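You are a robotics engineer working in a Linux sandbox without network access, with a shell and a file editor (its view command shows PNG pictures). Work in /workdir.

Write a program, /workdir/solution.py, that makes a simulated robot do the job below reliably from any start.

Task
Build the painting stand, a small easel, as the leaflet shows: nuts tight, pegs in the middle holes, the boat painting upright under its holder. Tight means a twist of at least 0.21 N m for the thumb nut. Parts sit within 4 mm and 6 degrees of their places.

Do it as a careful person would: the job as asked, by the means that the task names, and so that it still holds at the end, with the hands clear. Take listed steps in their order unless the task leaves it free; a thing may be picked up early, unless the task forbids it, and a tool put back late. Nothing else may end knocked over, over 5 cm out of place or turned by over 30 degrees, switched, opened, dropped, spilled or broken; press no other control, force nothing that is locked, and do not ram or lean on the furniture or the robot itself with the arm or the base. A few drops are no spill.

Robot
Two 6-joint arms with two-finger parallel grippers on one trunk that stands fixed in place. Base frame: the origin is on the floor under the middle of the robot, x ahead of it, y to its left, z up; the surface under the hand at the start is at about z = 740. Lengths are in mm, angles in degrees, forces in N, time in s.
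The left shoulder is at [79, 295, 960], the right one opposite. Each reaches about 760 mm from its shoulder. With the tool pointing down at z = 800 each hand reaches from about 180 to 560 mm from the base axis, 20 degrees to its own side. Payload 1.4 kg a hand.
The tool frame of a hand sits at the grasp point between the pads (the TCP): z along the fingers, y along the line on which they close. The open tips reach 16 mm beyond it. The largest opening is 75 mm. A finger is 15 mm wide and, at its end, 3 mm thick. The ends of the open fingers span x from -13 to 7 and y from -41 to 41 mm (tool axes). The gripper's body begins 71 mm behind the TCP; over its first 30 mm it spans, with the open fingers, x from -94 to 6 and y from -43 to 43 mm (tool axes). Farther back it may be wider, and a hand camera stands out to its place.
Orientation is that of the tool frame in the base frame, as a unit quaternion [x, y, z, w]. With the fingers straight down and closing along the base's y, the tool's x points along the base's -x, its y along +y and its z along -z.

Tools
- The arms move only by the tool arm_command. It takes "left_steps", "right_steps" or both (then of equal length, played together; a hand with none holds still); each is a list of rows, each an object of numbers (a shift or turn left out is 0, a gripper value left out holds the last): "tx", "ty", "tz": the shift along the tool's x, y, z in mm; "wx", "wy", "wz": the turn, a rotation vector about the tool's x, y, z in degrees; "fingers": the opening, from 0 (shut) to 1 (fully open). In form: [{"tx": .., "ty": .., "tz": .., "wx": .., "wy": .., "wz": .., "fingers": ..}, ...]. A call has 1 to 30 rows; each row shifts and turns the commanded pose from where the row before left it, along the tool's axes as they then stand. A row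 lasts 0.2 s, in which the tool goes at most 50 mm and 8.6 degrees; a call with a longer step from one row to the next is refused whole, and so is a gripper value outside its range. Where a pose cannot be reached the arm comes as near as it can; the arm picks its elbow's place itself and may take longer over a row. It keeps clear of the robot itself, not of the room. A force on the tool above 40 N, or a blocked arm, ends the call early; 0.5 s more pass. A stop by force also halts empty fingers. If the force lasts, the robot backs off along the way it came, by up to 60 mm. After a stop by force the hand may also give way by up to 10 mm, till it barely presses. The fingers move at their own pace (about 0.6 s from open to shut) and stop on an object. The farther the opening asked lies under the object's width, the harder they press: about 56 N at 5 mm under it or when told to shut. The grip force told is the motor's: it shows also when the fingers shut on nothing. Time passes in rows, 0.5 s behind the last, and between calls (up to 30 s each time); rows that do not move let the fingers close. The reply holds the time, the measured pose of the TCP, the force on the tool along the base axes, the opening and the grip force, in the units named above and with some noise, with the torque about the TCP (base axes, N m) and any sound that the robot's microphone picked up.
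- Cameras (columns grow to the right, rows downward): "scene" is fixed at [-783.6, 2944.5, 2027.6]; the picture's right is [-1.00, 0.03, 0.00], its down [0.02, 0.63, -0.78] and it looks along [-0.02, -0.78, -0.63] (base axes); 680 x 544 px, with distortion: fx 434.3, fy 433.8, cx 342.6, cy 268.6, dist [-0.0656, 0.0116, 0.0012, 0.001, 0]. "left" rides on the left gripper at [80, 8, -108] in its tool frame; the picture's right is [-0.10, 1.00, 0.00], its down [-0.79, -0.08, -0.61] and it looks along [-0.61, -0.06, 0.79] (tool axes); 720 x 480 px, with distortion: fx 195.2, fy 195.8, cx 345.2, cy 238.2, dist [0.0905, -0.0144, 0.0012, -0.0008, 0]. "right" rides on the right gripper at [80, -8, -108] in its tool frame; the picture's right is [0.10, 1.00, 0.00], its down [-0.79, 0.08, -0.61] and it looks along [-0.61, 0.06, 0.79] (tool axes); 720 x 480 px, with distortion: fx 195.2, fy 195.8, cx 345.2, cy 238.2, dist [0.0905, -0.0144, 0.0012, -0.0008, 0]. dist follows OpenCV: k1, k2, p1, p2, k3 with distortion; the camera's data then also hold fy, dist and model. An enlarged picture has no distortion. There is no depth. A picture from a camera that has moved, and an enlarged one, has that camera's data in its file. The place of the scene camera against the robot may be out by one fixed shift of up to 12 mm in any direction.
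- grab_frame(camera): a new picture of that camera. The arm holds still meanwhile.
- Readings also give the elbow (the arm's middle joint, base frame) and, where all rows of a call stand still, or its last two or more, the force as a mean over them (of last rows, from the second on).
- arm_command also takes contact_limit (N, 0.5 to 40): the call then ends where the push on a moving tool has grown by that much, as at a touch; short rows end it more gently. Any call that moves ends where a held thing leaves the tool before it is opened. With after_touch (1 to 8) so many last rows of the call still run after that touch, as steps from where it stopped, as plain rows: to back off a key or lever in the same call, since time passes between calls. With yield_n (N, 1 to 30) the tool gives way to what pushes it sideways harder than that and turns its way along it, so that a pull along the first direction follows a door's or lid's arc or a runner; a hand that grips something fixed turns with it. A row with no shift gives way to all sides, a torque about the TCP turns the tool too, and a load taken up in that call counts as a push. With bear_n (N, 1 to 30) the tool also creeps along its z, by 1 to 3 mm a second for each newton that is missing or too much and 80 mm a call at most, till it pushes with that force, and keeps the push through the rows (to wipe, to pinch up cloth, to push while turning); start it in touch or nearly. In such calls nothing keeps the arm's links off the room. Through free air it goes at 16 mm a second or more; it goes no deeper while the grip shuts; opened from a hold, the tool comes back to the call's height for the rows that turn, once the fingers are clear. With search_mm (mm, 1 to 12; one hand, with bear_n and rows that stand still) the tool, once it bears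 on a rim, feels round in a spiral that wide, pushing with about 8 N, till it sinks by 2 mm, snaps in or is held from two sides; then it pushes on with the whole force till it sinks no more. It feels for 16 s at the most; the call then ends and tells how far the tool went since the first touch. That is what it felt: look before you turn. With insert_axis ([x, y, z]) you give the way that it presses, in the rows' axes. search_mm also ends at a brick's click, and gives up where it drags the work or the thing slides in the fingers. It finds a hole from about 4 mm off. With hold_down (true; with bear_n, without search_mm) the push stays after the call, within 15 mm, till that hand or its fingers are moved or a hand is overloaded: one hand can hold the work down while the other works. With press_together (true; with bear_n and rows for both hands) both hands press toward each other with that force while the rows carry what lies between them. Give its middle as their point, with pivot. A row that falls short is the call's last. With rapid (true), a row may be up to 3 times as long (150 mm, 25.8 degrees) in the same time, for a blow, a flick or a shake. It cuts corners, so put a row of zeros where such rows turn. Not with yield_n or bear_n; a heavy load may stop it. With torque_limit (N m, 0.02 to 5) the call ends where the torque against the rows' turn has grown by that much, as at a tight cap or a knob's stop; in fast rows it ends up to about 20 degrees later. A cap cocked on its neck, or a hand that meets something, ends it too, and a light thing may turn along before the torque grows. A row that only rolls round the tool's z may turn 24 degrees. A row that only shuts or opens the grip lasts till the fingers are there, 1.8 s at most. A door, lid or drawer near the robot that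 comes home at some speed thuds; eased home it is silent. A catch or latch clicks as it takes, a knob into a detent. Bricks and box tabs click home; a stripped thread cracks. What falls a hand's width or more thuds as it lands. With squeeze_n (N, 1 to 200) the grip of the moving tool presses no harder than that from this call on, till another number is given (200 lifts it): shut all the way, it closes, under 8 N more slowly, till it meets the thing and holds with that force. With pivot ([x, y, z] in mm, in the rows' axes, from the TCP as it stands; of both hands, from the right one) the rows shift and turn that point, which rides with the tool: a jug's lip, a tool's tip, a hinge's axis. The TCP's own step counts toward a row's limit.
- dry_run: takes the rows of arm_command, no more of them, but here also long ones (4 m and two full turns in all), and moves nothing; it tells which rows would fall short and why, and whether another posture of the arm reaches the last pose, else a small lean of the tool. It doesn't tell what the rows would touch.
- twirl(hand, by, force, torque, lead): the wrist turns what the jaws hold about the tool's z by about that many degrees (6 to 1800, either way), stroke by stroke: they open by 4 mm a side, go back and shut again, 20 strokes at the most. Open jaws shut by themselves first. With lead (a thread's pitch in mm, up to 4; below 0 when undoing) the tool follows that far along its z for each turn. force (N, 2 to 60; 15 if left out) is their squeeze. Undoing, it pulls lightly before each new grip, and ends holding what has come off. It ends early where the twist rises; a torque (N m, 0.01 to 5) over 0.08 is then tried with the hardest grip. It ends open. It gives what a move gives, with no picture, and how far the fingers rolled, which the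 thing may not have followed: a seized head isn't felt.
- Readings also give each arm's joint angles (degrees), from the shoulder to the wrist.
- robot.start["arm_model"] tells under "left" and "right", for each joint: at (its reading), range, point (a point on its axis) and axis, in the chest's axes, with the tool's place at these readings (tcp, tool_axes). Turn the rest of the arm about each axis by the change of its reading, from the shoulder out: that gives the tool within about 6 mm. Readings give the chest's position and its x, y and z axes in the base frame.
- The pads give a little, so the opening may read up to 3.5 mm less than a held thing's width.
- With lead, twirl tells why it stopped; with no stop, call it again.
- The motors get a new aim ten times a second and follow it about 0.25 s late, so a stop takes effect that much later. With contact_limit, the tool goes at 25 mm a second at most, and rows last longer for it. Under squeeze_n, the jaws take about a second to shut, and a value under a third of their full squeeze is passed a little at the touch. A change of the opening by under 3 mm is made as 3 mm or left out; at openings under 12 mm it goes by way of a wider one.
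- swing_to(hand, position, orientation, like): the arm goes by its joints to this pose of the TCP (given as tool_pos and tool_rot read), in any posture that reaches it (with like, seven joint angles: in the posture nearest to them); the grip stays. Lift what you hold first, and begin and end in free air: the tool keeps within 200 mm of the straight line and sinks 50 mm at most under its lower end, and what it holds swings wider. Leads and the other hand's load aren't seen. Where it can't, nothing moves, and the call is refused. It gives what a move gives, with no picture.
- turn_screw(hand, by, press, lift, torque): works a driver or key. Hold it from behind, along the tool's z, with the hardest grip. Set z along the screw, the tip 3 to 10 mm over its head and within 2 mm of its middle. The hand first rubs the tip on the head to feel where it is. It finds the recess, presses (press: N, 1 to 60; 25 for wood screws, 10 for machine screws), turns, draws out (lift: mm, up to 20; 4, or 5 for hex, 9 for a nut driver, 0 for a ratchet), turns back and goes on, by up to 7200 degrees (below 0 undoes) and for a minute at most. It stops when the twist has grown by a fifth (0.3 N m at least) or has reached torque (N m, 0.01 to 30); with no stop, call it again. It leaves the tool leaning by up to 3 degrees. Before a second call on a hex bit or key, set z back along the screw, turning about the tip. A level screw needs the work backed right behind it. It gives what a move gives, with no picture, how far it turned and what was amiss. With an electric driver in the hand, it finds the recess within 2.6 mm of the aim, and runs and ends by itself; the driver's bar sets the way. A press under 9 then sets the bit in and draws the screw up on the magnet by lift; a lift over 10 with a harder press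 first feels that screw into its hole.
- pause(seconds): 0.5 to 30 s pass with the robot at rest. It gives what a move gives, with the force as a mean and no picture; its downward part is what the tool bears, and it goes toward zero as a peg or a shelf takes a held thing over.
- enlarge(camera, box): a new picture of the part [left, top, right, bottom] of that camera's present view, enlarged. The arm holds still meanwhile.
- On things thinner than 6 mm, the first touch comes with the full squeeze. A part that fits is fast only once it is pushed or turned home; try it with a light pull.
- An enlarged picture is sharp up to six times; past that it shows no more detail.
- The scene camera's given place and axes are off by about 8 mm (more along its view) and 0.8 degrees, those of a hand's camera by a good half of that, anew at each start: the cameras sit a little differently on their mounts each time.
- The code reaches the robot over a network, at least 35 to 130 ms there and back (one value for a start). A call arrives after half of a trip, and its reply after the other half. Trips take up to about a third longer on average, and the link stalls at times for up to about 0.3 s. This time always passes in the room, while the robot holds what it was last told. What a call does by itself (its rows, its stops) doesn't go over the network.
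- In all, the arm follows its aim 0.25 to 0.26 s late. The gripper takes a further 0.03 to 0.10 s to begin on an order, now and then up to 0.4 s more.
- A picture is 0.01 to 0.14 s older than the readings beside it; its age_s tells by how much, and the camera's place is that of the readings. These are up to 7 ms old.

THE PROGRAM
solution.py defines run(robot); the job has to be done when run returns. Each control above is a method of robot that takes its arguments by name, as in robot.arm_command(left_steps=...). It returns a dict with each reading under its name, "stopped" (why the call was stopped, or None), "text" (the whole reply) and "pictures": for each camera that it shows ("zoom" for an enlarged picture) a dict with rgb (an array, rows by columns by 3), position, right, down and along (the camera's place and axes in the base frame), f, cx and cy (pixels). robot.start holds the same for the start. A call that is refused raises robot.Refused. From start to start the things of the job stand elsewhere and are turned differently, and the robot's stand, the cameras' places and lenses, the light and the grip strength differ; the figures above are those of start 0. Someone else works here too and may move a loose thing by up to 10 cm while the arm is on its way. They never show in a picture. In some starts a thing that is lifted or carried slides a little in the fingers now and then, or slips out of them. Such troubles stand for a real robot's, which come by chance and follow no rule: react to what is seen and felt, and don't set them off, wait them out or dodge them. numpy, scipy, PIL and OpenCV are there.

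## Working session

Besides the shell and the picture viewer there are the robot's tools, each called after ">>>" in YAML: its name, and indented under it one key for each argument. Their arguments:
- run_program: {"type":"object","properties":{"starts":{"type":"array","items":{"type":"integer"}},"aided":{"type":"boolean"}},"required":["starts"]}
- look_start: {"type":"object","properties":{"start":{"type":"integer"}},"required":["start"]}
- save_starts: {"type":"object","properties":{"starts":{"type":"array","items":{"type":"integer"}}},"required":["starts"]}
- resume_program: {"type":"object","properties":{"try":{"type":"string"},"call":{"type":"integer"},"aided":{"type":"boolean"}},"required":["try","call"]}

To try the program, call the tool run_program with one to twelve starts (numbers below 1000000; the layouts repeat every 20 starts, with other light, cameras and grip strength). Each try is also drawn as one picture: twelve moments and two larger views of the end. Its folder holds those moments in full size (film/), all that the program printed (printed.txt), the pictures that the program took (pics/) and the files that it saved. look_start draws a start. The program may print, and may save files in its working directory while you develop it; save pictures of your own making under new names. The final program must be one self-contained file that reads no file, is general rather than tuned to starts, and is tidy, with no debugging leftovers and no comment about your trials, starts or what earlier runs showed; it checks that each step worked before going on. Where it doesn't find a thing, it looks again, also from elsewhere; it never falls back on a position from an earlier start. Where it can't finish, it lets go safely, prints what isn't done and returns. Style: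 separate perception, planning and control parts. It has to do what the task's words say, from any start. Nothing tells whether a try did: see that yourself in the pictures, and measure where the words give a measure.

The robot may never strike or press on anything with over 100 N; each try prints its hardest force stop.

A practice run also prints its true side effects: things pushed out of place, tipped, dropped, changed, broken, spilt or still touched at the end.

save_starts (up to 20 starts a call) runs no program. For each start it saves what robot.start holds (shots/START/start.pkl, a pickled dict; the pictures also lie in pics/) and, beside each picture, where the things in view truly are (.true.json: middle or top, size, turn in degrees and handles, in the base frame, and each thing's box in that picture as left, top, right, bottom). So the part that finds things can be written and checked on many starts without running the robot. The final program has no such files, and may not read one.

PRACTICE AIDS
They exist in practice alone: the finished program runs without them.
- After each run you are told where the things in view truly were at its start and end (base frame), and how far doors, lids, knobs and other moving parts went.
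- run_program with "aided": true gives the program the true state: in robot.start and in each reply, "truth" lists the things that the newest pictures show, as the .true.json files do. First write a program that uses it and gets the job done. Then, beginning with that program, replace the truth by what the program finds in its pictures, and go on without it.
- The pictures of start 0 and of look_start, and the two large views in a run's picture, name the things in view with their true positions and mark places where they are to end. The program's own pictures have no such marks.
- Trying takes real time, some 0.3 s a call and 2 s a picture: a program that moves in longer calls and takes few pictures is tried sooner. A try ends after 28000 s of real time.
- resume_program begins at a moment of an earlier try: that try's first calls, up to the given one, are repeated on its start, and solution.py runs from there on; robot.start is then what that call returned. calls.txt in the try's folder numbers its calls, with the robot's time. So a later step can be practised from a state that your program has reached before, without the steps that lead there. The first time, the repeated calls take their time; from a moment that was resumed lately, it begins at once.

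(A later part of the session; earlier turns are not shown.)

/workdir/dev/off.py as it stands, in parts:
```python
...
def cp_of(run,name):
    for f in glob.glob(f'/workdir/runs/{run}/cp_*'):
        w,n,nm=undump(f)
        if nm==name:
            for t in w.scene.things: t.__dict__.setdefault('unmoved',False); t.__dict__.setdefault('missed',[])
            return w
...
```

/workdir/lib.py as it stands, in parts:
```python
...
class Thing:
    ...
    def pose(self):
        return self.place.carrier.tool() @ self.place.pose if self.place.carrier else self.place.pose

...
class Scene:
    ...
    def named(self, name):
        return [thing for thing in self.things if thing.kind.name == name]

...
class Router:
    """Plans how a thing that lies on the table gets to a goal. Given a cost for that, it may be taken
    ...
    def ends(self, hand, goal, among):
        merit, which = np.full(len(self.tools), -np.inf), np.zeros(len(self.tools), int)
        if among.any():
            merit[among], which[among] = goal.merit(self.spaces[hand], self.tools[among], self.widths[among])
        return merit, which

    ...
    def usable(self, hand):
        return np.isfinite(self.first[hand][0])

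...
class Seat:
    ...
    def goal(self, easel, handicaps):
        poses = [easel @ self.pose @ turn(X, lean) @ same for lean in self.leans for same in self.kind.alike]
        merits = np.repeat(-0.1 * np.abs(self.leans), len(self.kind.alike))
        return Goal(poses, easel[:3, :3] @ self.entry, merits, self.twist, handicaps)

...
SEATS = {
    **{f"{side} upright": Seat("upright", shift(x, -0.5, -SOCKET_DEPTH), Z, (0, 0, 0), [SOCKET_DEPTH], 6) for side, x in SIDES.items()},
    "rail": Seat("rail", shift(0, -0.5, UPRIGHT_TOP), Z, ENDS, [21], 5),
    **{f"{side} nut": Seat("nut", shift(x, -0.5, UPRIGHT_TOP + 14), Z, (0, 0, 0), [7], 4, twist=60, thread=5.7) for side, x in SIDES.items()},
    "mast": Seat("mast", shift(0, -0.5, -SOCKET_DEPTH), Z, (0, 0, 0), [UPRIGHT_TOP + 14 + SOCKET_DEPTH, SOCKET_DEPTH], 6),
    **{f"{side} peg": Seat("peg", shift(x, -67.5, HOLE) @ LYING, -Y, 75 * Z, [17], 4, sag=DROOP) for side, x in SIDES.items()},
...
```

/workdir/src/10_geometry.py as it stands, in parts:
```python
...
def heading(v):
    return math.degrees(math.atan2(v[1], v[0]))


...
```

View /workdir/start0/pics/000_scene.png

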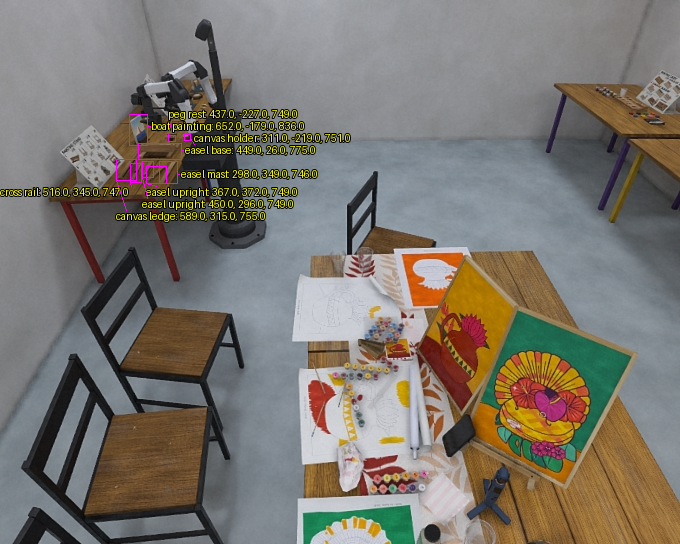

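>>> run_program:
  starts: [112,114,105,92,123,126,128,130]

```text
start 112: the program ran to its end; ended at 1677 s after 998 calls; force stops 0; side effects: none; picture: runs/049_start112/film.png
truly, at the start (base frame, mm): easel base middle [443.0, -21.0, 775.0], turned -84.0 degrees; easel upright middle [317.0, 293.0, 749.0], turned -3.0 degrees; ledge peg middle [325.0, -260.0, 758.0], turned -89.0 degrees; easel upright middle [408.0, 249.0, 749.0], turned 1.0 degrees; ledge peg middle [326.0, -321.0, 758.0], turned -89.0 degrees; easel mast middle [256.0, 320.0, 746.0], turned 2.0 degrees; cross rail middle [450.0, 275.0, 747.0], turned -90.0 degrees; canvas ledge middle [539.0, 264.0, 755.0], turned -77.0 degrees; canvas holder middle [394.0, -431.0, 751.0], turned -124.0 degrees; boat painting middle [510.0, -314.0, 836.0], turned -100.0 degrees; thumb nut middle [238.0, 32.0, 747.0], turned -66.0 degrees; thumb nut middle [274.0, -196.0, 747.0], turned 39.0 degrees; peg rest middle [321.0, -291.0, 749.0], turned -89.0 degrees; slotted rest middle [510.0, -314.0, 755.0], turned -100.0 degrees
truly, at the end (base frame, mm): easel base middle [349.0, -27.0, 775.0], turned -82.0 degrees; easel upright middle [362.0, -126.0, 871.0], turned 98.0 degrees; ledge peg middle [302.0, 68.0, 844.0], turned -87.0 degrees; easel upright middle [335.0, 72.0, 871.0], turned 98.0 degrees; ledge peg middle [329.0, -131.0, 844.0], turned -88.0 degrees; easel mast middle [356.0, -26.0, 920.0], turned 97.0 degrees; cross rail middle [361.0, -25.0, 962.0], turned -83.0 degrees; canvas ledge middle [315.0, -32.0, 857.0], turned -82.0 degrees; canvas holder middle [362.0, -24.0, 1042.0], turned -83.0 degrees; boat painting middle [339.0, -29.0, 950.0], turned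 -83.0 degrees; thumb nut middle [377.0, -124.0, 976.0], turned -44.0 degrees; thumb nut middle [350.0, 74.0, 976.0], turned 73.0 degrees; peg rest middle [321.0, -291.0, 749.0], turned -89.0 degrees; slotted rest middle [509.0, -314.0, 755.0], turned -100.0 degrees
BUILT

start 114: the program ran to its end; ended at 1977 s after 1100 calls; force stops 0; side effects: none; picture: runs/049_start114/film.png
truly, at the start (base frame, mm): easel base middle [380.0, -141.0, 775.0], turned -3.0 degrees; easel upright middle [291.0, 152.0, 749.0], turned -2.0 degrees; ledge peg middle [329.0, -347.0, 758.0], turned -124.0 degrees; easel upright middle [338.0, 170.0, 749.0], turned -2.0 degrees; ledge peg middle [296.0, -397.0, 758.0], turned -124.0 degrees; easel mast middle [206.0, 152.0, 746.0], turned -9.0 degrees; cross rail middle [400.0, 177.0, 747.0], turned -93.0 degrees; canvas ledge middle [471.0, 158.0, 755.0], turned 85.0 degrees; canvas holder middle [201.0, -434.0, 751.0], turned -166.0 degrees; boat painting middle [494.0, -432.0, 836.0], turned -98.0 degrees; thumb nut middle [195.0, -281.0, 747.0], turned -96.0 degrees; thumb nut middle [191.0, -559.0, 747.0], turned 70.0 degrees; peg rest middle [309.0, -369.0, 749.0], turned -124.0 degrees; slotted rest middle [494.0, -432.0, 755.0], turned -98.0 degrees
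truly, at the end (base frame, mm): easel base middle [351.0, -122.0, 775.0], turned -83.0 degrees; easel upright middle [338.0, -23.0, 871.0], turned 97.0 degrees; ledge peg middle [304.0, -28.0, 844.0], turned -78.0 degrees; easel upright middle [363.0, -221.0, 871.0], turned 97.0 degrees; ledge peg middle [329.0, -225.0, 844.0], turned -96.0 degrees; easel mast middle [358.0, -121.0, 920.0], turned -83.0 degrees; cross rail middle [364.0, -121.0, 962.0], turned -83.0 degrees; canvas ledge middle [316.0, -127.0, 857.0], turned -83.0 degrees; canvas holder middle [365.0, -121.0, 1042.0], turned -83.0 degrees; boat painting middle [342.0, -124.0, 950.0], turned -83.0 degrees; thumb nut middle [378.0, -219.0, 976.0], turned 158.0 degrees; thumb nut middle [353.0, -21.0, 976.0], turned 103.0 degrees; peg rest middle [310.0, -369.0, 749.0], turned -125.0 degrees; slotted rest middle [494.0, -432.0, 755.0], turned -98.0 degrees
Trouble: the holder is not where it was
BUILT

start 105: the program ran to its end; ended at 2569 s after 1326 calls; force stops 0; side effects: none; picture: runs/049_start105/film.png
truly, at the start (base frame, mm): easel base middle [450.0, 92.0, 775.0], turned 89.0 degrees; easel upright middle [340.0, 406.0, 749.0], turned -4.0 degrees; ledge peg middle [414.0, -82.0, 758.0], turned -109.0 degrees; easel upright middle [408.0, 398.0, 749.0], turned 1.0 degrees; ledge peg middle [394.0, -140.0, 758.0], turned -109.0 degrees; easel mast middle [255.0, 369.0, 746.0], turned -8.0 degrees; cross rail middle [449.0, 398.0, 747.0], turned -90.0 degrees; canvas ledge middle [506.0, 411.0, 755.0], turned -88.0 degrees; canvas holder middle [463.0, -238.0, 751.0], turned 114.0 degrees; boat painting middle [639.0, -92.0, 836.0], turned -88.0 degrees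; thumb nut middle [256.0, -282.0, 747.0], turned 136.0 degrees; peg rest middle [400.0, -109.0, 749.0], turned -109.0 degrees; leaflet middle [723.0, 418.0, 873.0], turned -78.0 degrees
truly, at the end (base frame, mm): easel base middle [382.0, 133.0, 775.0], turned -91.0 degrees; easel upright middle [383.0, 233.0, 871.0], turned 89.0 degrees; ledge peg middle [349.0, 234.0, 844.0], turned -90.0 degrees; easel upright middle [380.0, 33.0, 871.0], turned 89.0 degrees; ledge peg middle [346.0, 34.0, 844.0], turned -96.0 degrees; easel mast middle [389.0, 133.0, 920.0], turned -91.0 degrees; cross rail middle [395.0, 133.0, 962.0], turned 89.0 degrees; canvas ledge middle [348.0, 134.0, 857.0], turned -91.0 degrees; canvas holder middle [395.0, 132.0, 1042.0], turned -91.0 degrees; boat painting middle [373.0, 133.0, 950.0], turned -91.0 degrees; thumb nut middle [398.0, 232.0, 976.0], turned -167.0 degrees; peg rest middle [399.0, -109.0, 749.0], turned -108.0 degrees
Trouble: the peg does not show on the easel
Trouble: the holder will not go in
BUILT

start 92: the program ran to its end; ended at 2306 s after 1390 calls; force stops 0; side effects: none; picture: runs/049_start92/film.png
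truly, at the start (base frame, mm): easel base middle [443.0, -21.0, 775.0], turned -84.0 degrees; easel upright middle [317.0, 293.0, 749.0], turned -3.0 degrees; ledge peg middle [325.0, -260.0, 758.0], turned -89.0 degrees; easel upright middle [408.0, 249.0, 749.0], turned 1.0 degrees; ledge peg middle [326.0, -321.0, 758.0], turned -89.0 degrees; easel mast middle [256.0, 320.0, 746.0], turned 2.0 degrees; cross rail middle [450.0, 275.0, 747.0], turned -90.0 degrees; canvas ledge middle [539.0, 264.0, 755.0], turned -77.0 degrees; canvas holder middle [394.0, -431.0, 751.0], turned -124.0 degrees; boat painting middle [510.0, -314.0, 836.0], turned -100.0 degrees; thumb nut middle [238.0, 32.0, 747.0], turned -66.0 degrees; thumb nut middle [274.0, -196.0, 747.0], turned 39.0 degrees; peg rest middle [321.0, -291.0, 749.0], turned -89.0 degrees; slotted rest middle [510.0, -314.0, 755.0], turned -100.0 degrees
truly, at the end (base frame, mm): easel base middle [400.0, -29.0, 775.0], turned -75.0 degrees; easel upright middle [425.0, -125.0, 871.0], turned 105.0 degrees; ledge peg middle [341.0, 59.0, 844.0], turned -77.0 degrees; easel upright middle [374.0, 68.0, 871.0], turned 105.0 degrees; ledge peg middle [392.0, -133.0, 844.0], turned -80.0 degrees; easel mast middle [407.0, -26.0, 920.0], turned 105.0 degrees; cross rail middle [412.0, -25.0, 962.0], turned -75.0 degrees; canvas ledge middle [366.0, -37.0, 857.0], turned -75.0 degrees; canvas holder middle [413.0, -24.0, 1042.0], turned -75.0 degrees; boat painting middle [391.0, -30.0, 950.0], turned -75.0 degrees; thumb nut middle [388.0, 72.0, 976.0], turned -26.0 degrees; thumb nut middle [440.0, -121.0, 976.0], turned 166.0 degrees; peg rest middle [321.0, -289.0, 749.0], turned -89.0 degrees; slotted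 rest middle [509.0, -314.0, 755.0], turned -101.0 degrees
Trouble: the nut has slipped out of the fingers
Trouble: no grasp brings the nut to its place
Trouble: the nut does not catch its thread
Trouble: the nut has slipped out of the fingers
BUILT

start 123: the program ran to its end; ended at 1733 s after 1017 calls; force stops 0; side effects: none; picture: runs/049_start123/film.png
truly, at the start (base frame, mm): easel base middle [413.0, 52.0, 775.0], turned -91.0 degrees; easel upright middle [325.0, 309.0, 749.0], turned -5.0 degrees; ledge peg middle [446.0, -153.0, 758.0], turned -121.0 degrees; easel upright middle [392.0, 344.0, 749.0], turned -5.0 degrees; ledge peg middle [414.0, -205.0, 758.0], turned -121.0 degrees; easel mast middle [242.0, 322.0, 746.0], turned -5.0 degrees; cross rail middle [464.0, 332.0, 747.0], turned -100.0 degrees; canvas ledge middle [556.0, 336.0, 755.0], turned -88.0 degrees; canvas holder middle [328.0, -379.0, 751.0], turned -25.0 degrees; boat painting middle [564.0, -225.0, 836.0], turned -88.0 degrees; thumb nut middle [277.0, -128.0, 747.0], turned 91.0 degrees; thumb nut middle [486.0, -305.0, 747.0], turned 173.0 degrees; peg rest middle [426.0, -176.0, 749.0], turned -121.0 degrees; slotted rest middle [564.0, -225.0, 755.0], turned -88.0 degrees
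truly, at the end (base frame, mm): easel base middle [332.0, 61.0, 775.0], turned -97.0 degrees; easel upright middle [320.0, -38.0, 871.0], turned 83.0 degrees; ledge peg middle [286.0, -34.0, 844.0], turned -102.0 degrees; easel upright middle [345.0, 160.0, 871.0], turned 83.0 degrees; ledge peg middle [311.0, 165.0, 844.0], turned -102.0 degrees; easel mast middle [340.0, 59.0, 920.0], turned -97.0 degrees; cross rail middle [346.0, 59.0, 962.0], turned 83.0 degrees; canvas ledge middle [298.0, 66.0, 857.0], turned -97.0 degrees; canvas holder middle [347.0, 58.0, 1042.0], turned -97.0 degrees; boat painting middle [322.0, 62.0, 950.0], turned -99.0 degrees; thumb nut middle [359.0, 158.0, 976.0], turned 112.0 degrees; thumb nut middle [335.0, -40.0, 976.0], turned 132.0 degrees; peg rest middle [426.0, -179.0, 749.0], turned -120.0 degrees; slotted rest middle [580.0, -225.0, 755.0], turned -103.0 degrees
BUILT

start 126: the program ran to its end; ended at 1985 s after 1189 calls; force stops 0; side effects: none; picture: runs/049_start126/film.png
truly, at the start (base frame, mm): easel base middle [495.0, 38.0, 775.0], turned -82.0 degrees; easel upright middle [359.0, 308.0, 749.0], turned 8.0 degrees; ledge peg middle [354.0, -206.0, 758.0], turned -79.0 degrees; easel upright middle [454.0, 298.0, 749.0], turned -4.0 degrees; ledge peg middle [365.0, -266.0, 758.0], turned -79.0 degrees; easel mast middle [288.0, 271.0, 746.0], turned 4.0 degrees; cross rail middle [500.0, 325.0, 747.0], turned -90.0 degrees; canvas ledge middle [557.0, 352.0, 755.0], turned -92.0 degrees; canvas holder middle [589.0, -393.0, 751.0], turned -167.0 degrees; boat painting middle [599.0, -236.0, 836.0], turned -78.0 degrees; thumb nut middle [299.0, -86.0, 747.0], turned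 173.0 degrees; thumb nut middle [291.0, -326.0, 747.0], turned 35.0 degrees; peg rest middle [355.0, -237.0, 749.0], turned -79.0 degrees; slotted rest middle [599.0, -236.0, 755.0], turned -78.0 degrees
truly, at the end (base frame, mm): easel base middle [335.0, 18.0, 775.0], turned -98.0 degrees; easel upright middle [348.0, 117.0, 872.0], turned 82.0 degrees; ledge peg middle [287.0, -77.0, 844.0], turned -104.0 degrees; easel upright middle [321.0, -81.0, 871.0], turned 82.0 degrees; ledge peg middle [314.0, 122.0, 844.0], turned -111.0 degrees; easel mast middle [342.0, 17.0, 920.0], turned -98.0 degrees; cross rail middle [348.0, 16.0, 962.0], turned -98.0 degrees; canvas ledge middle [299.0, 22.0, 857.0], turned -98.0 degrees; canvas holder middle [349.0, 16.0, 1042.0], turned -99.0 degrees; boat painting middle [326.0, 18.0, 950.0], turned -98.0 degrees; thumb nut middle [363.0, 114.0, 977.0], turned -33.0 degrees; thumb nut middle [335.0, -84.0, 976.0], turned 142.0 degrees; peg rest middle [355.0, -238.0, 749.0], turned -79.0 degrees
BUILT

start 128: the program ran to its end; ended at 1675 s after 995 calls; force stops 0; side effects: none; picture: runs/049_start128/film.png
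truly, at the start (base frame, mm): easel base middle [328.0, -30.0, 775.0], turned 17.0 degrees; easel upright middle [279.0, 302.0, 749.0], turned 1.0 degrees; ledge peg middle [432.0, -234.0, 758.0], turned -66.0 degrees; easel upright middle [334.0, 281.0, 749.0], turned -6.0 degrees; ledge peg middle [456.0, -290.0, 758.0], turned -66.0 degrees; easel mast middle [205.0, 305.0, 746.0], turned 11.0 degrees; cross rail middle [409.0, 282.0, 747.0], turned 88.0 degrees; canvas ledge middle [489.0, 299.0, 755.0], turned -81.0 degrees; canvas holder middle [336.0, -524.0, 751.0], turned -157.0 degrees; boat painting middle [557.0, -190.0, 836.0], turned -86.0 degrees; thumb nut middle [253.0, -279.0, 747.0], turned -149.0 degrees; thumb nut middle [470.0, -350.0, 747.0], turned 178.0 degrees; peg rest middle [440.0, -264.0, 749.0], turned -66.0 degrees; leaflet middle [690.0, 252.0, 873.0], turned -84.0 degrees; slotted rest middle [557.0, -190.0, 755.0], turned -86.0 degrees
truly, at the end (base frame, mm): easel base middle [325.0, -25.0, 775.0], turned -78.0 degrees; easel upright middle [347.0, -123.0, 871.0], turned 102.0 degrees; ledge peg middle [269.0, 65.0, 844.0], turned -79.0 degrees; easel upright middle [303.0, 72.0, 871.0], turned 102.0 degrees; ledge peg middle [313.0, -129.0, 844.0], turned -82.0 degrees; easel mast middle [332.0, -24.0, 920.0], turned 102.0 degrees; cross rail middle [338.0, -23.0, 962.0], turned 102.0 degrees; canvas ledge middle [291.0, -32.0, 857.0], turned -77.0 degrees; canvas holder middle [339.0, -22.0, 1042.0], turned -78.0 degrees; boat painting middle [316.0, -26.0, 950.0], turned -78.0 degrees; thumb nut middle [361.0, -119.0, 976.0], turned -48.0 degrees; thumb nut middle [318.0, 75.0, 976.0], turned 154.0 degrees; peg rest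 middle [439.0, -264.0, 749.0], turned -66.0 degrees; slotted rest middle [548.0, -188.0, 755.0], turned -86.0 degrees
BUILT

start 130: the program ran to its end; ended at 2226 s after 1263 calls; force stops 0; side effects: none; picture: runs/049_start130/film.png
truly, at the start (base frame, mm): easel base middle [438.0, -50.0, 775.0], turned -86.0 degrees; easel upright middle [327.0, 247.0, 749.0], turned -2.0 degrees; ledge peg middle [397.0, -265.0, 758.0], turned -88.0 degrees; easel upright middle [380.0, 245.0, 749.0], turned 1.0 degrees; ledge peg middle [399.0, -326.0, 758.0], turned -88.0 degrees; easel mast middle [251.0, 206.0, 746.0], turned 9.0 degrees; cross rail middle [430.0, 251.0, 747.0], turned -94.0 degrees; canvas ledge middle [508.0, 241.0, 755.0], turned 91.0 degrees; canvas holder middle [363.0, -515.0, 751.0], turned -113.0 degrees; boat painting middle [627.0, -272.0, 836.0], turned -100.0 degrees; thumb nut middle [504.0, -276.0, 747.0], turned -79.0 degrees; thumb nut middle [433.0, -430.0, 747.0], turned -51.0 degrees; peg rest middle [394.0, -296.0, 749.0], turned -88.0 degrees
truly, at the end (base frame, mm): easel base middle [375.0, -73.0, 775.0], turned -75.0 degrees; easel upright middle [349.0, 23.0, 871.0], turned 105.0 degrees; ledge peg middle [316.0, 14.0, 844.0], turned -76.0 degrees; easel upright middle [401.0, -169.0, 871.0], turned 105.0 degrees; ledge peg middle [368.0, -179.0, 844.0], turned -81.0 degrees; easel mast middle [382.0, -71.0, 920.0], turned 105.0 degrees; cross rail middle [387.0, -70.0, 962.0], turned -75.0 degrees; canvas ledge middle [342.0, -83.0, 857.0], turned -75.0 degrees; canvas holder middle [389.0, -69.0, 1042.0], turned -75.0 degrees; boat painting middle [366.0, -76.0, 950.0], turned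 -75.0 degrees; thumb nut middle [415.0, -165.0, 976.0], turned -122.0 degrees; thumb nut middle [364.0, 27.0, 976.0], turned -109.0 degrees; peg rest middle [394.0, -296.0, 749.0], turned -88.0 degrees
Trouble: no grasp brings the mast to its place
BUILT
```

```bash
cd /workdir/runs && for s in 112 114 105 92 123 126 128 130; do echo "== $s"; grep -a 'twists' 049_start$s/log.txt | awk '{n=NF; printf "%s ... %s %s %s %s\n",$2,$(n-3),$(n-2),$(n-1),$n}'; grep -a '^result' 049_start$s/log.txt | tail -3; done; ls 049_start126/film | tail -5
```

```text
== 112
0.11 ... 0.21, 0.27, 0.26, 0.34]
0.17 ... -0.09, -0.03, -0.12, -0.02]
0.16 ... 0.23, 0.3, 0.31, 0.36]
result ledge [-1.3  0.4 -1.6] [0.5 0.3 0. ]
result painting [ 1.2 -1.6 -0.5] [-0.2 -0.3 -0.3]
result holder [-0.6  4.3 -1.8] [-1.9 -0.1 -1. ]
== 114
0.15 ... -0.09, -0.08, -0.02, -0.03]
0.1 ... 0.02, -0.01, -0.04, -0.0]
0.12 ... 0.24, 0.27, 0.31, 0.35]
0.14 ... 0.2, 0.26, 0.29, 0.35]
result ledge [-0.2 -0.2 -1.1] [0.8 0.3 0.3]
result painting [0.9 0.7 0.1] [-0.1 -0.   0.3]
result holder [ 0.3  3.2 -1.4] [-3.9 -0.2 -0.5]
== 105
0.12 ... 0.24, 0.26, 0.31, 0.34]
0.13 ... -0.07, -0.07, -0.06, -0.06]
0.14 ... 0.22, 0.31, 0.33, 0.33]
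result ledge [-0.9 -0.2 -1. ] [0.9 0.1 0.2]
result painting [ 0.  -0.2  0.6] [ 0.7  0.4 -0.9]
result holder [ 0.3  4.6 -0.9] [-5.4 -0.   0.1]
== 92
0.1 ... 0.26, 0.26, 0.33, 0.35]
0.18 ... -0.08, -0.13, -0.12, -0.1]
0.18 ... 0.19, 0.25, 0.26, 0.37]
result ledge [-1.3 -1.5  0.5] [-4.6  0.3  0.2]
result painting [ 0.7  1.4 -0.3] [ 0.2 -0.   0.4]
result holder [-0.5  2.3 -0.6] [-3.7 -0.1 -0.1]
== 123
0.11 ... 0.23, 0.3, 0.3, 0.33]
0.13 ... 0.25, 0.29, 0.33, 0.35]
result ledge [-0.7 -0.7 -0.7] [ 0.4 -0.  -0.1]
result painting [ 0.2 -0.4 -0.4] [ 0.9 -0.1 -1.8]
result holder [ 0.1  2.8 -0.2] [-4.2 -0.7 -0.3]
== 126
0.22 ... -0.14, -0.11, -0.14, -0.15]
0.2 ... 0.07, 0.19, 0.33, 0.51]
0.15 ... 0.22, 0.24, 0.32, 0.33]
result ledge [-1.6 -1.1 -1. ] [ 0.2 -0.   0.1]
result painting [0.  0.4 0.3] [ 0.6  0.1 -0.6]
result holder [-0.   3.5 -1.4] [-2.  -0.2 -0.1]
== 128
0.21 ... -0.11, -0.09, -0.08, -0.17]
0.19 ... 0.28, 0.3, 0.27, 0.34]
0.17 ... -0.03, -0.07, -0.06, -0.15]
0.15 ... 0.16, 0.37, 0.21, 0.29]
result ledge [-1.9  0.4 -1.7] [0.9 0.2 0.4]
result painting [ 0.6 -0.5  0.6] [-0.4  0.  -0.6]
result holder [-0.   2.5 -0.9] [-2.5 -0.7 -0. ]
== 130
0.2 ... -0.09, -0.06, -0.14, -0.08]
0.19 ... -0.09, 0.01, -0.11, -0.06]
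0.18 ... -0.05, -0.09, -0.11, -0.1]
0.18 ... -0.08, -0.11, -0.06, -0.09]
0.18 ... -0.12, -0.07, -0.13, -0.05]
0.17 ... 0.08, 0.08, 0.07, 0.08]
0.17 ... 0.28, 0.27, 0.29, 0.32]
0.15 ... -0.08, -0.08, -0.05, -0.08]
0.15 ... 0.22, 0.3, 0.32, 0.33]
result ledge [ 0.1  1.2 -0.5] [ 0.3  0.1 -0.1]
result painting [ 0.1 -0.6 -0.2] [0.6 0.1 0.1]
result holder [-0.8  2.6  0.1] [-0.5  0.1  0.3]
07_934s.png
08_1148s.png
09_1421s.png
10_1662s.png
11_1985s.png
```

View /workdir/runs/049_start126/film.png

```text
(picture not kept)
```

```bash
cd /workdir/runs && grep -a 'TRUE holder' */log.txt | tail -14 | cut -c1-220; grep -a 'take painting' 04[789]*/log.txt | cut -c1-150
```

```text
046_start68/log.txt:TRUE holder pai [ -1 -21 142] 8 hol [ -1 -10 237] 10 led [ -1 -32  47] 5 peg [-100  -31   34] 85 peg [ 99 -30  34] 85
046_start75/log.txt:TRUE holder pai [  1 -21 142] 9 hol [  0 -10 237] 11 led [  0 -32  47] 5 peg [100 -30  34] 85 peg [-99 -30  34] 85
046_start78/log.txt:TRUE holder pai [  1 -22 142] 7 hol [ -1 -11 237] 12 led [  1 -33  47] 5 peg [-99 -31  34] 85 peg [100 -30  34] 85
047_start81/log.txt:[873] take painting left m=10.6 last=True at [ 438. -253.  893.] z=[ 4. -8. -5.] w=16.0 skew=8
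047_start85/log.txt:[54] take painting left m=9.6 last=False at [628. -37. 911.] z=[  0. -10.   0.] w=16.0 skew=0
047_start91/log.txt:[1133] take painting right m=13.5 last=False at [ 521. -301.  896.] z=[  0.   0. -10.] w=16.0 skew=0
047_start91/log.txt:[1153] take painting left m=12.7 last=True at [ 401. -251.  908.] z=[ 4. -7. -6.] w=16.0 skew=0
047_start92/log.txt:[913] take painting right m=13.8 last=False at [ 487. -370.  895.] z=[ 1.  3. -9.] w=16.0 skew=0
047_start92/log.txt:[936] take painting left m=12.5 last=True at [284. 274. 888.] z=[ 0. -6. -8.] w=16.0 skew=0
048_start100/log.txt:[839] take painting right m=10.3 last=True at [ 619. -250.  913.] z=[ 3.  9. -3.] w=16.0 skew=8
048_start102/log.txt:[1020] take painting right m=-5.4 last=True at [ 650. -323.  912.] z=[ 4.  9. -2.] w=16.0 skew=25
048_start104/log.txt:[879] take painting right m=12.9 last=True at [ 480. -296.  894.] z=[ 1.  6. -8.] w=16.0 skew=0
048_start112/log.txt:[912] take painting right m=13.8 last=False at [ 495. -373.  895.] z=[ 1.  3. -9.] w=16.0 skew=0
048_start112/log.txt:[936] take painting left m=12.5 last=True at [284. 272. 888.] z=[ 0. -6. -8.] w=16.0 skew=0
048_start114/log.txt:[879] take painting right m=15.1 last=False at [ 481. -380.  895.] z=[-1. -5. -9.] w=16.0 skew=0
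048_start114/log.txt:[904] take painting left m=10.2 last=True at [368. 172. 888.] z=[ 3.  6. -8.] w=16.0 skew=0
048_start116/log.txt:[875] take painting right m=12.9 last=True at [ 459. -311.  915.] z=[ 2.  6. -8.] w=16.0 skew=0
048_start119/log.txt:[878] take painting right m=12.9 last=True at [ 478. -283.  915.] z=[ 4.  5. -8.] w=16.0 skew=0
049_start105/log.txt:[52] take painting left m=9.5 last=False at [630. -36. 911.] z=[  0. -10.   0.] w=16.0 skew=0
049_start105/log.txt:[1011] take painting right m=14.7 last=False at [ 351. -291.  891.] z=[  0.  -0. -10.] w=16.0 skew=0
049_start105/log.txt:[1031] take painting right m=12.9 last=True at [ 349. -313.  888.] z=[ 6. -3. -8.] w=16.0 skew=0
049_start112/log.txt:[914] take painting right m=11.2 last=True at [ 495. -370.  895.] z=[ 1.  6. -8.] w=16.0 skew=0
049_start114/log.txt:[935] take painting right m=15.1 last=False at [ 483. -379.  895.] z=[-1. -5. -9.] w=16.0 skew=0
049_start114/log.txt:[960] take painting left m=13.0 last=True at [367. 174. 910.] z=[ 3.  6. -8.] w=16.0 skew=0
049_start123/log.txt:[858] take painting right m=7.3 last=True at [ 553. -279.  894.] z=[ 1.  6. -8.] w=16.0 skew=15
049_start126/log.txt:[1073] take painting right m=9.0 last=False at [ 576. -185.  841.] z=[ 2. -4. -9.] w=16.0 skew=15
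049_start126/log.txt:[1095] take painting right m=12.1 last=True at [ 367. -505.  910.] z=[ 3.  4. -9.] w=16.0 skew=0
049_start128/log.txt:[858] take painting left m=12.1 last=True at [ 551. -141.  892.] z=[ 1. -9. -3.] w=16.0 skew=0
049_start130/log.txt:[1147] take painting right m=8.4 last=False at [ 617. -322.  841.] z=[ 2.  5. -9.] w=16.0 skew=15
049_start130/log.txt:[1169] take painting left m=12.7 last=True at [ 258. -294.  888.] z=[ 4. -7. -6.] w=16.0 skew=0
049_start92/log.txt:[1273] take painting right m=13.9 last=False at [ 488. -368.  895.] z=[ 1.  3. -9.] w=16.0 skew=0
049_start92/log.txt:[1298] take painting left m=12.5 last=True at [285. 277. 888.] z=[ 0. -6. -8.] w=16.0 skew=0
```

```bash
cd /workdir/runs && grep -a 'TRUE holder' */log.txt | grep -ao 'pai.*led[^p]*' | cut -c1-100; ls 046_start68 | grep -v '^s[0-9]' | grep -v cp_ | head -20; grep -a '^result holder' 04[4-6]*/log.txt | cut -c1-100
```

```text
pai [ -1 -21 142] 8 hol [ -1 -10 237] 10 led [ -1 -32  47] 5 
pai [  1 -21 142] 9 hol [  0 -10 237] 11 led [  0 -32  47] 5 
pai [  1 -22 142] 7 hol [ -1 -11 237] 12 led [  1 -33  47] 5 
calls.txt
film
film.png
lead.txt
log.txt
pics
printed.txt
solution.py
044_start42/log.txt:result holder [ 1.2  3.7 -2.1] [-3.5 -0.1  0.3]
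044_start45/log.txt:result holder [-0.2  2.9  0.1] [-2.3  0.4  0.8]
044_start49/log.txt:result holder [ 0.2  3.  -2.6] [-1.4 -0.2 -0.5]
044_start53/log.txt:result holder [-0.1  3.2 -1.3] [-4.9 -0.2 -1. ]
044_start57/log.txt:result holder [ 0.9  3.6 -0.9] [-5.3 -0.3 -0.7]
045_start62/log.txt:result holder [0.3 1.9 0.2] [-4.1 -0.1 -0.6]
045_start68/log.txt:result holder [ 2.2  2.9 -2.5] [-2.7  0.   1.1]
046_start68/log.txt:result holder [0.2 1.2 0.2] [-1.3 -0.2 -0.1]
046_start75/log.txt:result holder [-0.9  4.  -2.1] [-2.9 -0.  -0.1]
046_start78/log.txt:result holder [-0.2  1.9 -2. ] [-2.3 -0.1 -0.3]
```

```bash
cd /workdir/runs && awk '/CP rail/{f=1} /CP right nut/{f=0} f' 049_start92/log.txt | grep -av '^    \[' | grep -av '^  s[0-9]' | grep -av colours | cut -c1-170; echo ======; awk '/CP right nut/{f=1} /CP mast/{f=0} f' 049_start130/log.txt | grep -av '^    \[' | grep -av colours | cut -c1-150 | head -40
```

```text
CP rail call=189 t=306
[189] take nut left m=5.0 last=True at [232.  40. 762.] z=[ 1. -5. -9.] w=28.0 skew=0
  width 26.4
  pushed 6.0 
   gap 0.35 [ 2.  -0.5  5.4] 6.0 -1
   gap 0.34 [ 0.8 -0.7  5.6] 10.8 -5
  [349] stopped: stopped in row 15 (left hand): the torque grew by the amount asked; the commanded pose is now the measured one
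   twists 0.1 [0.0, 0.0, 0.18, 0.17, 0.2, 0.22, 0.25, 0.22, 0.17, 0.15, 0.1, 0.18, 0.21, 0.24, 0.26, 0.26, 0.33, 0.35]
result nut [ 0.9  1.6 -0.4] [-0.5 -0.   0. ]
CP left nut call=374 t=645
[374] take nut right m=5.0 last=True at [ 266. -203.  761.] z=[-1.  5. -9.] w=28.0 skew=0
  width 26.9
  [384] stopped: stopped in row 7 (right hand): the held thing left the tool; the commanded pose is now the measured one
Trouble: the nut has slipped out of the fingers
[389] search nut[ 303. -190.  880.]
[393] drag nut[ 344. -211.  749.]
[407] search nut[ 286. -224.  747.]
[411] drag nut[ 282. -227.  749.]
[424] search nut[ 341. -209.  748.]
[429] drag nut[ 342. -210.  749.]
[442] search nut[ 284. -225.  748.]
[446] drag nut[ 281. -224.  750.]
[460] search nut[ 230. -253.  748.]
[464] drag nut[ 228. -255.  747.]
[476] search nut[ 281. -224.  748.]
[480] drag nut[ 275. -227.  749.]
[493] search nut[ 276. -166.  750.]
Trouble: no grasp brings the nut to its place
[502] drag nut[ 275. -168.  747.]
[514] search nut[ 318. -209.  748.]
[518] take nut right m=4.8 last=True at [ 308. -213.  761.] z=[ 3.  4. -9.] w=28.0 skew=0
  width 26.4
  pushed -3.3 
   gap 0.67 [-0.3 -1.4 -2.9] -3.1 -3
   gap 0.59 [-2.6 -1.1  3.1] 3.1 -5
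  pushed 2.3 
   gap 0.59 [-1.8 -1.8  3.3] 2.6 7
   gap 0.44 [-1.6  0.1  8.4] 8.5 -4
  pushed 0.2 
   gap 0.66 [-0.6 -3.  -2.9] -3.4 3
   gap 0.66 [-2.  -1.7  1.6] 1.4 -4
  pushed 2.3 
   gap 0.66 [-1.5 -0.5 -3.7] -4.2 -5
   gap 0.53 [-1.8 -1.4  3.8] 3.0 -4
  pushed 2.5 
   gap 0.67 [-0.9 -2.4 -3.1] -3.5 3
   gap 0.63 [-2.1 -1.3  1.3] 1.4 1
Trouble: the nut does not catch its thread
[755] put_away
[767] take nut right m=-0.6 last=True at [ 496. -469.  761.] z=[ 3.  4. -9.] w=28.0 skew=0
  width 26.2
  [779] stopped: stopped in row 5 (right hand): the held thing left the tool; the commanded pose is now the measured one
Trouble: the nut has slipped out of the fingers
[784] search nut[ 513. -458.  886.]
[788] take nut right m=0.7 last=True at [ 470. -507.  762.] z=[ 5. -1. -8.] w=28.0 skew=0
  width 26.6
  pushed 6.7 
   gap 0.49 [0.5 0.4 5.3] 5.8 -5
   gap 0.5 [1.2 0.  5.5] 9.1 0
  [937] stopped: stopped in row 3 (right hand): the torque grew by the amount asked; the commanded pose is now the measured one
   twists 0.18 [0.0, 0.0, -0.1, -0.08, -0.1, -0.07, -0.1, -0.14, -0.1, -0.07, -0.1, -0.11, -0.1, -0.12, -0.12, -0.09, -0.1, -0.09, -0.1, -0.08, -0.13, -0.12, -0.1]
  [983] stopped: stopped in row 5 (right hand): the torque grew by the amount asked; the commanded pose is now the measured one
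   twists 0.18 [0.0, 0.0, -0.03, 0.05, 0.04, 0.07, 0.06, 0.09, 0.13, 0.19, 0.25, 0.26, 0.37]
result nut [-0.1  0.4  0.3] [-0.1 -1.   0.1]
======
CP right nut call=742 t=1235
[742] drag mast[246. 303. 746.]
  s58 l mast 0.88/117 [ 1.   0.6  0.3 -0.1  0.3 -0. ] x0 
[756] search mast[305. 287. 746.]
  s59 l mast 0.88/127 [-0.7 -0.3  1.9  0.1  0.3  0. ] x0 
  s60 l mast 0.81/187 [-1.1  0.8  1.1  0.1 -0.1 -0.2] x2 
  s61 l mast 0.72/205 [-0.1 -0.1  1.1  0.   0.4  0.5] x2 
[763] drag mast[305. 287. 746.]
  s62 l mast 0.90/173 [ 1.2 -0.6  0.5 -0.1  0.2 -0. ] x0 
[777] search mast[364. 272. 746.]
  s63 l mast 0.73/189 [-2.5  0.4  1.4  0.   0.2 -0.1] x1 
  s64 l mast 0.61/154 [0.8 0.2 0.9 0.1 0.1 0.3] x1 
[782] drag mast[365. 271. 746.]
  s65 l mast 0.91/174 [ 1.7 -1.  -0.4 -0.2  0.3 -0.1] x1 
[797] search mast[426. 271. 746.]
  s66 l mast 0.83/128 [-0.7 -0.4  1.1  0.   0.5  0. ] x1 
  s67 l mast 0.85/125 [-1.4 -0.  -0.7 -0.3  0.3  0.1] x3 
[802] drag mast[428. 271. 746.]
  s68 l mast 0.91/119 [ 1.3 -0.9 -0.7 -0.2  0.2  0. ] x1 
[816] search mast[369. 270. 746.]
  s69 l mast 0.72/198 [-1.9  1.2  1.8  0.1  0.4 -0.4] x3 
  s70 l mast 0.84/130 [ 0.6  0.  -0.8 -0.1  0.  -0.1] x1 
[820] drag mast[368. 274. 746.]
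  s71 l mast 0.91/118 [ 0.8 -0.9 -1.1 -0.2  0.3 -0. ] x1 
[833] search mast[429. 273. 746.]
  s72 l mast 0.83/128 [ 1.2 -0.4  1.6  0.1  1.2  0.1] x1 
  s73 l mast 0.85/126 [-0.9  0.2 -0.8 -0.3  0.3  0.1] x3 
[838] drag mast[430. 271. 746.]
  s74 l mast 0.92/119 [ 1.2 -0.8 -1.  -0.2  0.2 -0. ] x1 
[852] search mast[371. 270. 746.]
  s75 l mast 0.72/186 [-3.2  0.8 -0.2  0.   2.  -0.1] x8 
  s76 l mast 0.82/128 [-0.8 -0.2  1.7  0.3 -0.1  0.1] x2 
Trouble: no grasp brings the mast to its place
  s77 r base 0.57/954 [-1.6  1.2  0.1 -0.   0.1 -0.1] x0 
[861] take mast left m=3.4 last=False at [376. 351. 759.] z=[  0.   0. -10.] w=30.0 skew=0
  s78 l mast 0.78/134 [ 0.5 -0.8 -0.9 -0.6  0.2  0.3] x1 
  s79 l mast* 0.74/72 [ 0.5 -3.5  2.5 -1.9 -0.4  0.5] x1 
  width 29.3
  s80 l mast* 0.63/70 [ 0.3  0.3  0.2  1.7 -0.   0.3] x1 
  s81 l mast 0.82/129 [ 0.4 -0.3 -3.9 -0.7  0.3  0.2] x1 
```

```bash
cd /workdir/dev && cat off.py | head -30; cat > r1.py <<'E'
from off import *
w=cp_of('049_start130','right nut'); sc=w.scene; e=w.easel; print(e.pose[:3,3].round(),heading(e.pose[:3,0]))
m=sc.named('mast')[0]; print(m.middle)
seat=SEATS['mast']; R=Router(sc,w.hands,m); g=seat.goal(e.pose,{})
for h in w.hands:
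    me,wh=R.ends(h,g,R.every); ok=np.isfinite(me); print(h.name,ok.sum(),R.usable(h).sum(),(ok&R.usable(h)).sum())
    for k in np.argsort(-me)[:12:2]:
        if ok[k]: print('  ',round(me[k],1),R.tools[k][:3,3].round(),R.tools[k][:3,2].round(1),R.widths[k])
for n in ('base','left upright','right upright','rail','left nut','right nut','mast'):
    e=cp_of('049_start130',n).easel; print(n,e.pose[:3,3].round(),round(heading(e.pose[:3,0])))
E
OMP_NUM_THREADS=1 python3 r1.py
```

```text
import sys; sys.path.insert(0,'/workdir')
exec(open('/workdir/lib.py').read()+open('/workdir/dev/harness.py').read())
def ld(f):
    import pickle
    class U(pickle.Unpickler):
        def persistent_load(s,p): return None if p[0]=='r' else {'g':globals(),'k':KINDS,'s':SEATS}[p[0]][p[1]]
        def find_class(s,m,n): return globals()[n] if m in('solution','__main__','program') else super().find_class(m,n)
    return U(open(glob.glob('/workdir/runs/'+f)[0],'rb')).load()
import json,re
from PIL import Image
def shot_of(hand,p,width=None):
    d=json.load(open(p[:-3]+'json')); d['rgb']=np.array(Image.open(p).convert('RGB'))
    hand.q=joints(hand.side,camera_pose(d)@inv(hand.seat)); hand.width=width or hand.width
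    return Shot(d,hand,(hand,hand.other))
def cp_of(run,name):
    for f in glob.glob(f'/workdir/runs/{run}/cp_*'):
        w,n,nm=undump(f)
        if nm==name:
            for t in w.scene.things: t.__dict__.setdefault('unmoved',False); t.__dict__.setdefault('missed',[])
            return w
def pics_of(run,lo,hi):
    R='/workdir/runs/'+run
    calls=[int(l.split()[0]) for l in open(R+'/calls.txt') if 'enlarge' in l]
    pics=sorted(glob.glob(R+'/pics/*_zoom.png'),key=lambda f:int(os.path.basename(f).split('_')[0]))
    return [p for c,p in zip(calls,pics) if lo<=c<=hi]
[371. -72. 741.] -74.4954251542172
[245.9 302.7 746.1]
left 24 76 0
   2.7 [  0.   3. 283.] [-0.  -1.   0.2] 30.0
   2.7 [ 0.  3. 27.] [ 0.  -1.  -0.2] 30.0
   2.7 [ 0. -3. 27.] [ 0.   1.  -0.2] 30.0
   2.7 [  0.  -3. 283.] [-0.   1.   0.2] 30.0
   1.4 [ 0.  7. 27.] [ 0.  -1.  -0.2] 30.0
   1.4 [  0.   7. 283.] [-0.  -1.   0.2] 30.0
right 448 0 0
   6.2 [-0.  3. 25.] [-0.  -1.   0.2] 30.0
   6.2 [-0. 10. 24.] [-0.  -1.   0.2] 30.0
   6.2 [-0.  3. 26.] [-0. -1.  0.] 30.0
   6.2 [-0. 10. 26.] [-0. -1.  0.] 30.0
   6.2 [-0. -3. 27.] [ 0.   1.  -0.2] 30.0
   6.2 [ -0. -10.  28.] [ 0.   1.  -0.2] 30.0
base [354. -61. 740.] -83
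left upright [353. -59. 739.] -83
right upright [355. -60. 740.] -83
rail [375. -71. 739.] -74
left nut [372. -70. 740.] -75
right nut [371. -72. 741.] -74
mast [371. -73. 739.] -75
```

```bash
cd /workdir/runs && awk '/CP right upright/{f=1} /CP rail/{f=0} f' 049_start130/log.txt | cut -c1-170; cd ../dev; cat > r2.py <<'E'
from off import *
for n in ('base','left upright','right upright','rail','left nut','right nut','mast','left peg','right peg','ledge','left press','right press','painting','holder'):
    o=n.ljust(14)
    for s in (112,114,105,92,123,126,128,130):
        e=cp_of(f'049_start{s}',n).easel; o+=f' {e.pose[0,3]:4.0f},{e.pose[1,3]:4.0f},{heading(e.pose[:3,0]):4.0f} |'
    print(o)
E
OMP_NUM_THREADS=1 python3 r2.py
```

```text
CP right upright call=156 t=257
[156] take rail left m=7.2 last=True at [430. 262. 760.] z=[-0. -5. -9.] w=24.0 skew=0
  s27 l rail 0.61/302 [ 0.9 -1.5  1.3 -0.1 -0.1  0.2] x1 
  colours 0.60
  s28 l rail* 0.54/174 [-3.1 -0.2  0.3 -0.1 -0.6 -0.1] x1 
  width 23.0
  s29 l rail* 0.37/154 [ 0.7 -0.1  0.4 -0.2 -0.   0.1] x0 
  s30 l base 0.10/205 [ 4.2 -6.   1.2 -1.1 -0.9 -0.6] base 0.31/323 [-16.9  13.4   3.5  -1.6   0.7   9.6] rail* 0.38/155 [ 0.4 -0.   0.2 -0.2 -0.1  0. ] x0 NO
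  s31 r base 0.14/353 [-6.2 -0.7  3.4  0.4 -0.7 -0.2] base 0.17/346 [16.3  1.2  2.3  1.6 -0.3 -1.7] rail* 0.77/225 [-0.4 -2.7  0.2 -1.2  0.4 -0. ] x5 NO
  s32 r base 0.19/724 [11.2  8.7 -1.3  0.1  0.7  2.5] base 0.66/713 [15.8 16.7  1.2 -0.4  0.3  8.9] rail* 0.31/212 [-0.1 -1.3 -1.2 -0.   0.  -0. ] rail* 0.34/206 [ 0.3 -1
  s33 r base 0.61/322 [-2.   2.8 -0.6 -0.3 -0.2  0.4] rail* 0.78/157 [ 1.2 -2.1  0.8 -0.3  0.5 -0.2] x15 
  s34 r base 0.64/649 [-1.9  0.2  0.7  0.  -0.1  0. ] rail* 0.49/198 [ 1.3  0.4 -1.5  0.3  0.1 -0.5] x16 
    [ 0.2  1.1 19.5] 0 [2.1 1.9 0.7]
    [ 0.1  0.6 15. ] 0 [2.9 2.7 1.7]
    [-0.3  0.5  8.5] 0 [3.4 2.3 0.3]
    [-0.3  1.2  1.2] 0 [7.  5.9 4.4]
    [-0.4 -0.4  0.7] 0 [3.2 3.3 2.2]
    [-1.  -0.7 -0.1] 2 [3.4 3.6 3.4]
    [-1.4 -1.1 -0.6] 4 [-0.7  0.9  1.8]
    [-1.1 -1.1 -0.7] 5 [2.5 3.  6.1]
  s35 l rail* 0.42/133 [ 3.5  0.5  1.6 -0.  -2.2 -0.8] x6 
  s36 l base 0.62/280 [-0.   0.2 -0.4  0.1 -0.2  0.1] rail* 0.44/133 [ 0.1  0.2  0.1 -0.1 -0.1 -0.2] x1 
  pushed 1.8 
  s37 l base 0.55/362 [ 0.6  3.1 -1.9 -0.  -0.1  0.3] rail 0.42/173 [-0.6 -4.2 -1.3 -0.1  0.3  0.1] x6 
result rail [0.2 0.8 0.1] [ 0.   0.2 -0.1]
base            353, -31, -83 |  340,-120, -83 |  382, 136, -90 |  395, -31, -76 |  327,  60, -97 |  325,  16, -97 |  326, -30, -76 |  354, -61, -83 |
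left upright    351, -29, -83 |  335,-121, -83 |  380, 136, -89 |  392, -31, -76 |  324,  61, -97 |  323,  18, -97 |  323, -30, -76 |  353, -59, -83 |
right upright   350, -29, -83 |  335,-119, -83 |  378, 137, -90 |  392, -31, -76 |  325,  61, -97 |  323,  18, -97 |  323, -31, -76 |  355, -60, -83 |
rail            353, -29, -83 |  335,-120, -83 |  380, 136, -89 |  395, -29, -76 |  324,  58, -97 |  323,  17, -97 |  324, -30, -76 |  375, -71, -74 |
left nut        349, -28, -83 |  334,-122, -83 |  378, 137, -89 |  391, -30, -76 |  324,  60, -97 |  324,  17, -97 |  323, -32, -76 |  372, -70, -75 |
right nut       351, -30, -83 |  333,-122, -83 |  375, 133, -91 |  393, -33, -76 |  323,  61, -98 |  323,  16, -97 |  323, -31, -76 |  371, -72, -74 |
mast            349, -30, -83 |  336,-116, -83 |  371, 135, -90 |  390, -32, -76 |  321,  61, -97 |  321,  14, -96 |  319, -29, -76 |  371, -73, -75 |
left peg        350, -32, -83 |  333,-119, -83 |  376, 136, -90 |  393, -30, -76 |  322,  59, -97 |  325,  16, -98 |  325, -31, -78 |  374, -72, -75 |
right peg       351, -31, -83 |  334,-121, -83 |  373, 133, -91 |  393, -33, -76 |  321,  58, -97 |  324,  17, -97 |  325, -30, -78 |  375, -72, -75 |
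ledge           350, -31, -83 |  334,-121, -83 |  374, 133, -91 |  392, -33, -76 |  322,  60, -97 |  324,  16, -98 |  325, -30, -78 |  375, -71, -75 |
left press      352, -32, -84 |  337,-120, -83 |  375, 132, -91 |  392, -32, -76 |  323,  60, -98 |  325,  17, -98 |  327, -30, -78 |  377, -69, -74 |
right press     349, -30, -82 |  335,-121, -84 |  374, 131, -91 |  394, -32, -76 |  326,  59, -97 |  326,  19, -97 |  326, -29, -78 |  376, -71, -75 |
painting        351, -30, -83 |  334,-120, -83 |  373, 134, -91 |  391, -32, -76 |  322,  62, -97 |  324,  17, -97 |  324, -29, -78 |  373, -72, -75 |
holder          352, -28, -83 |  336,-120, -82 |  385, 133, -91 |  394, -30, -76 |  325,  62, -97 |  328,  17, -98 |  322, -27, -78 |  376, -71, -75 |
```

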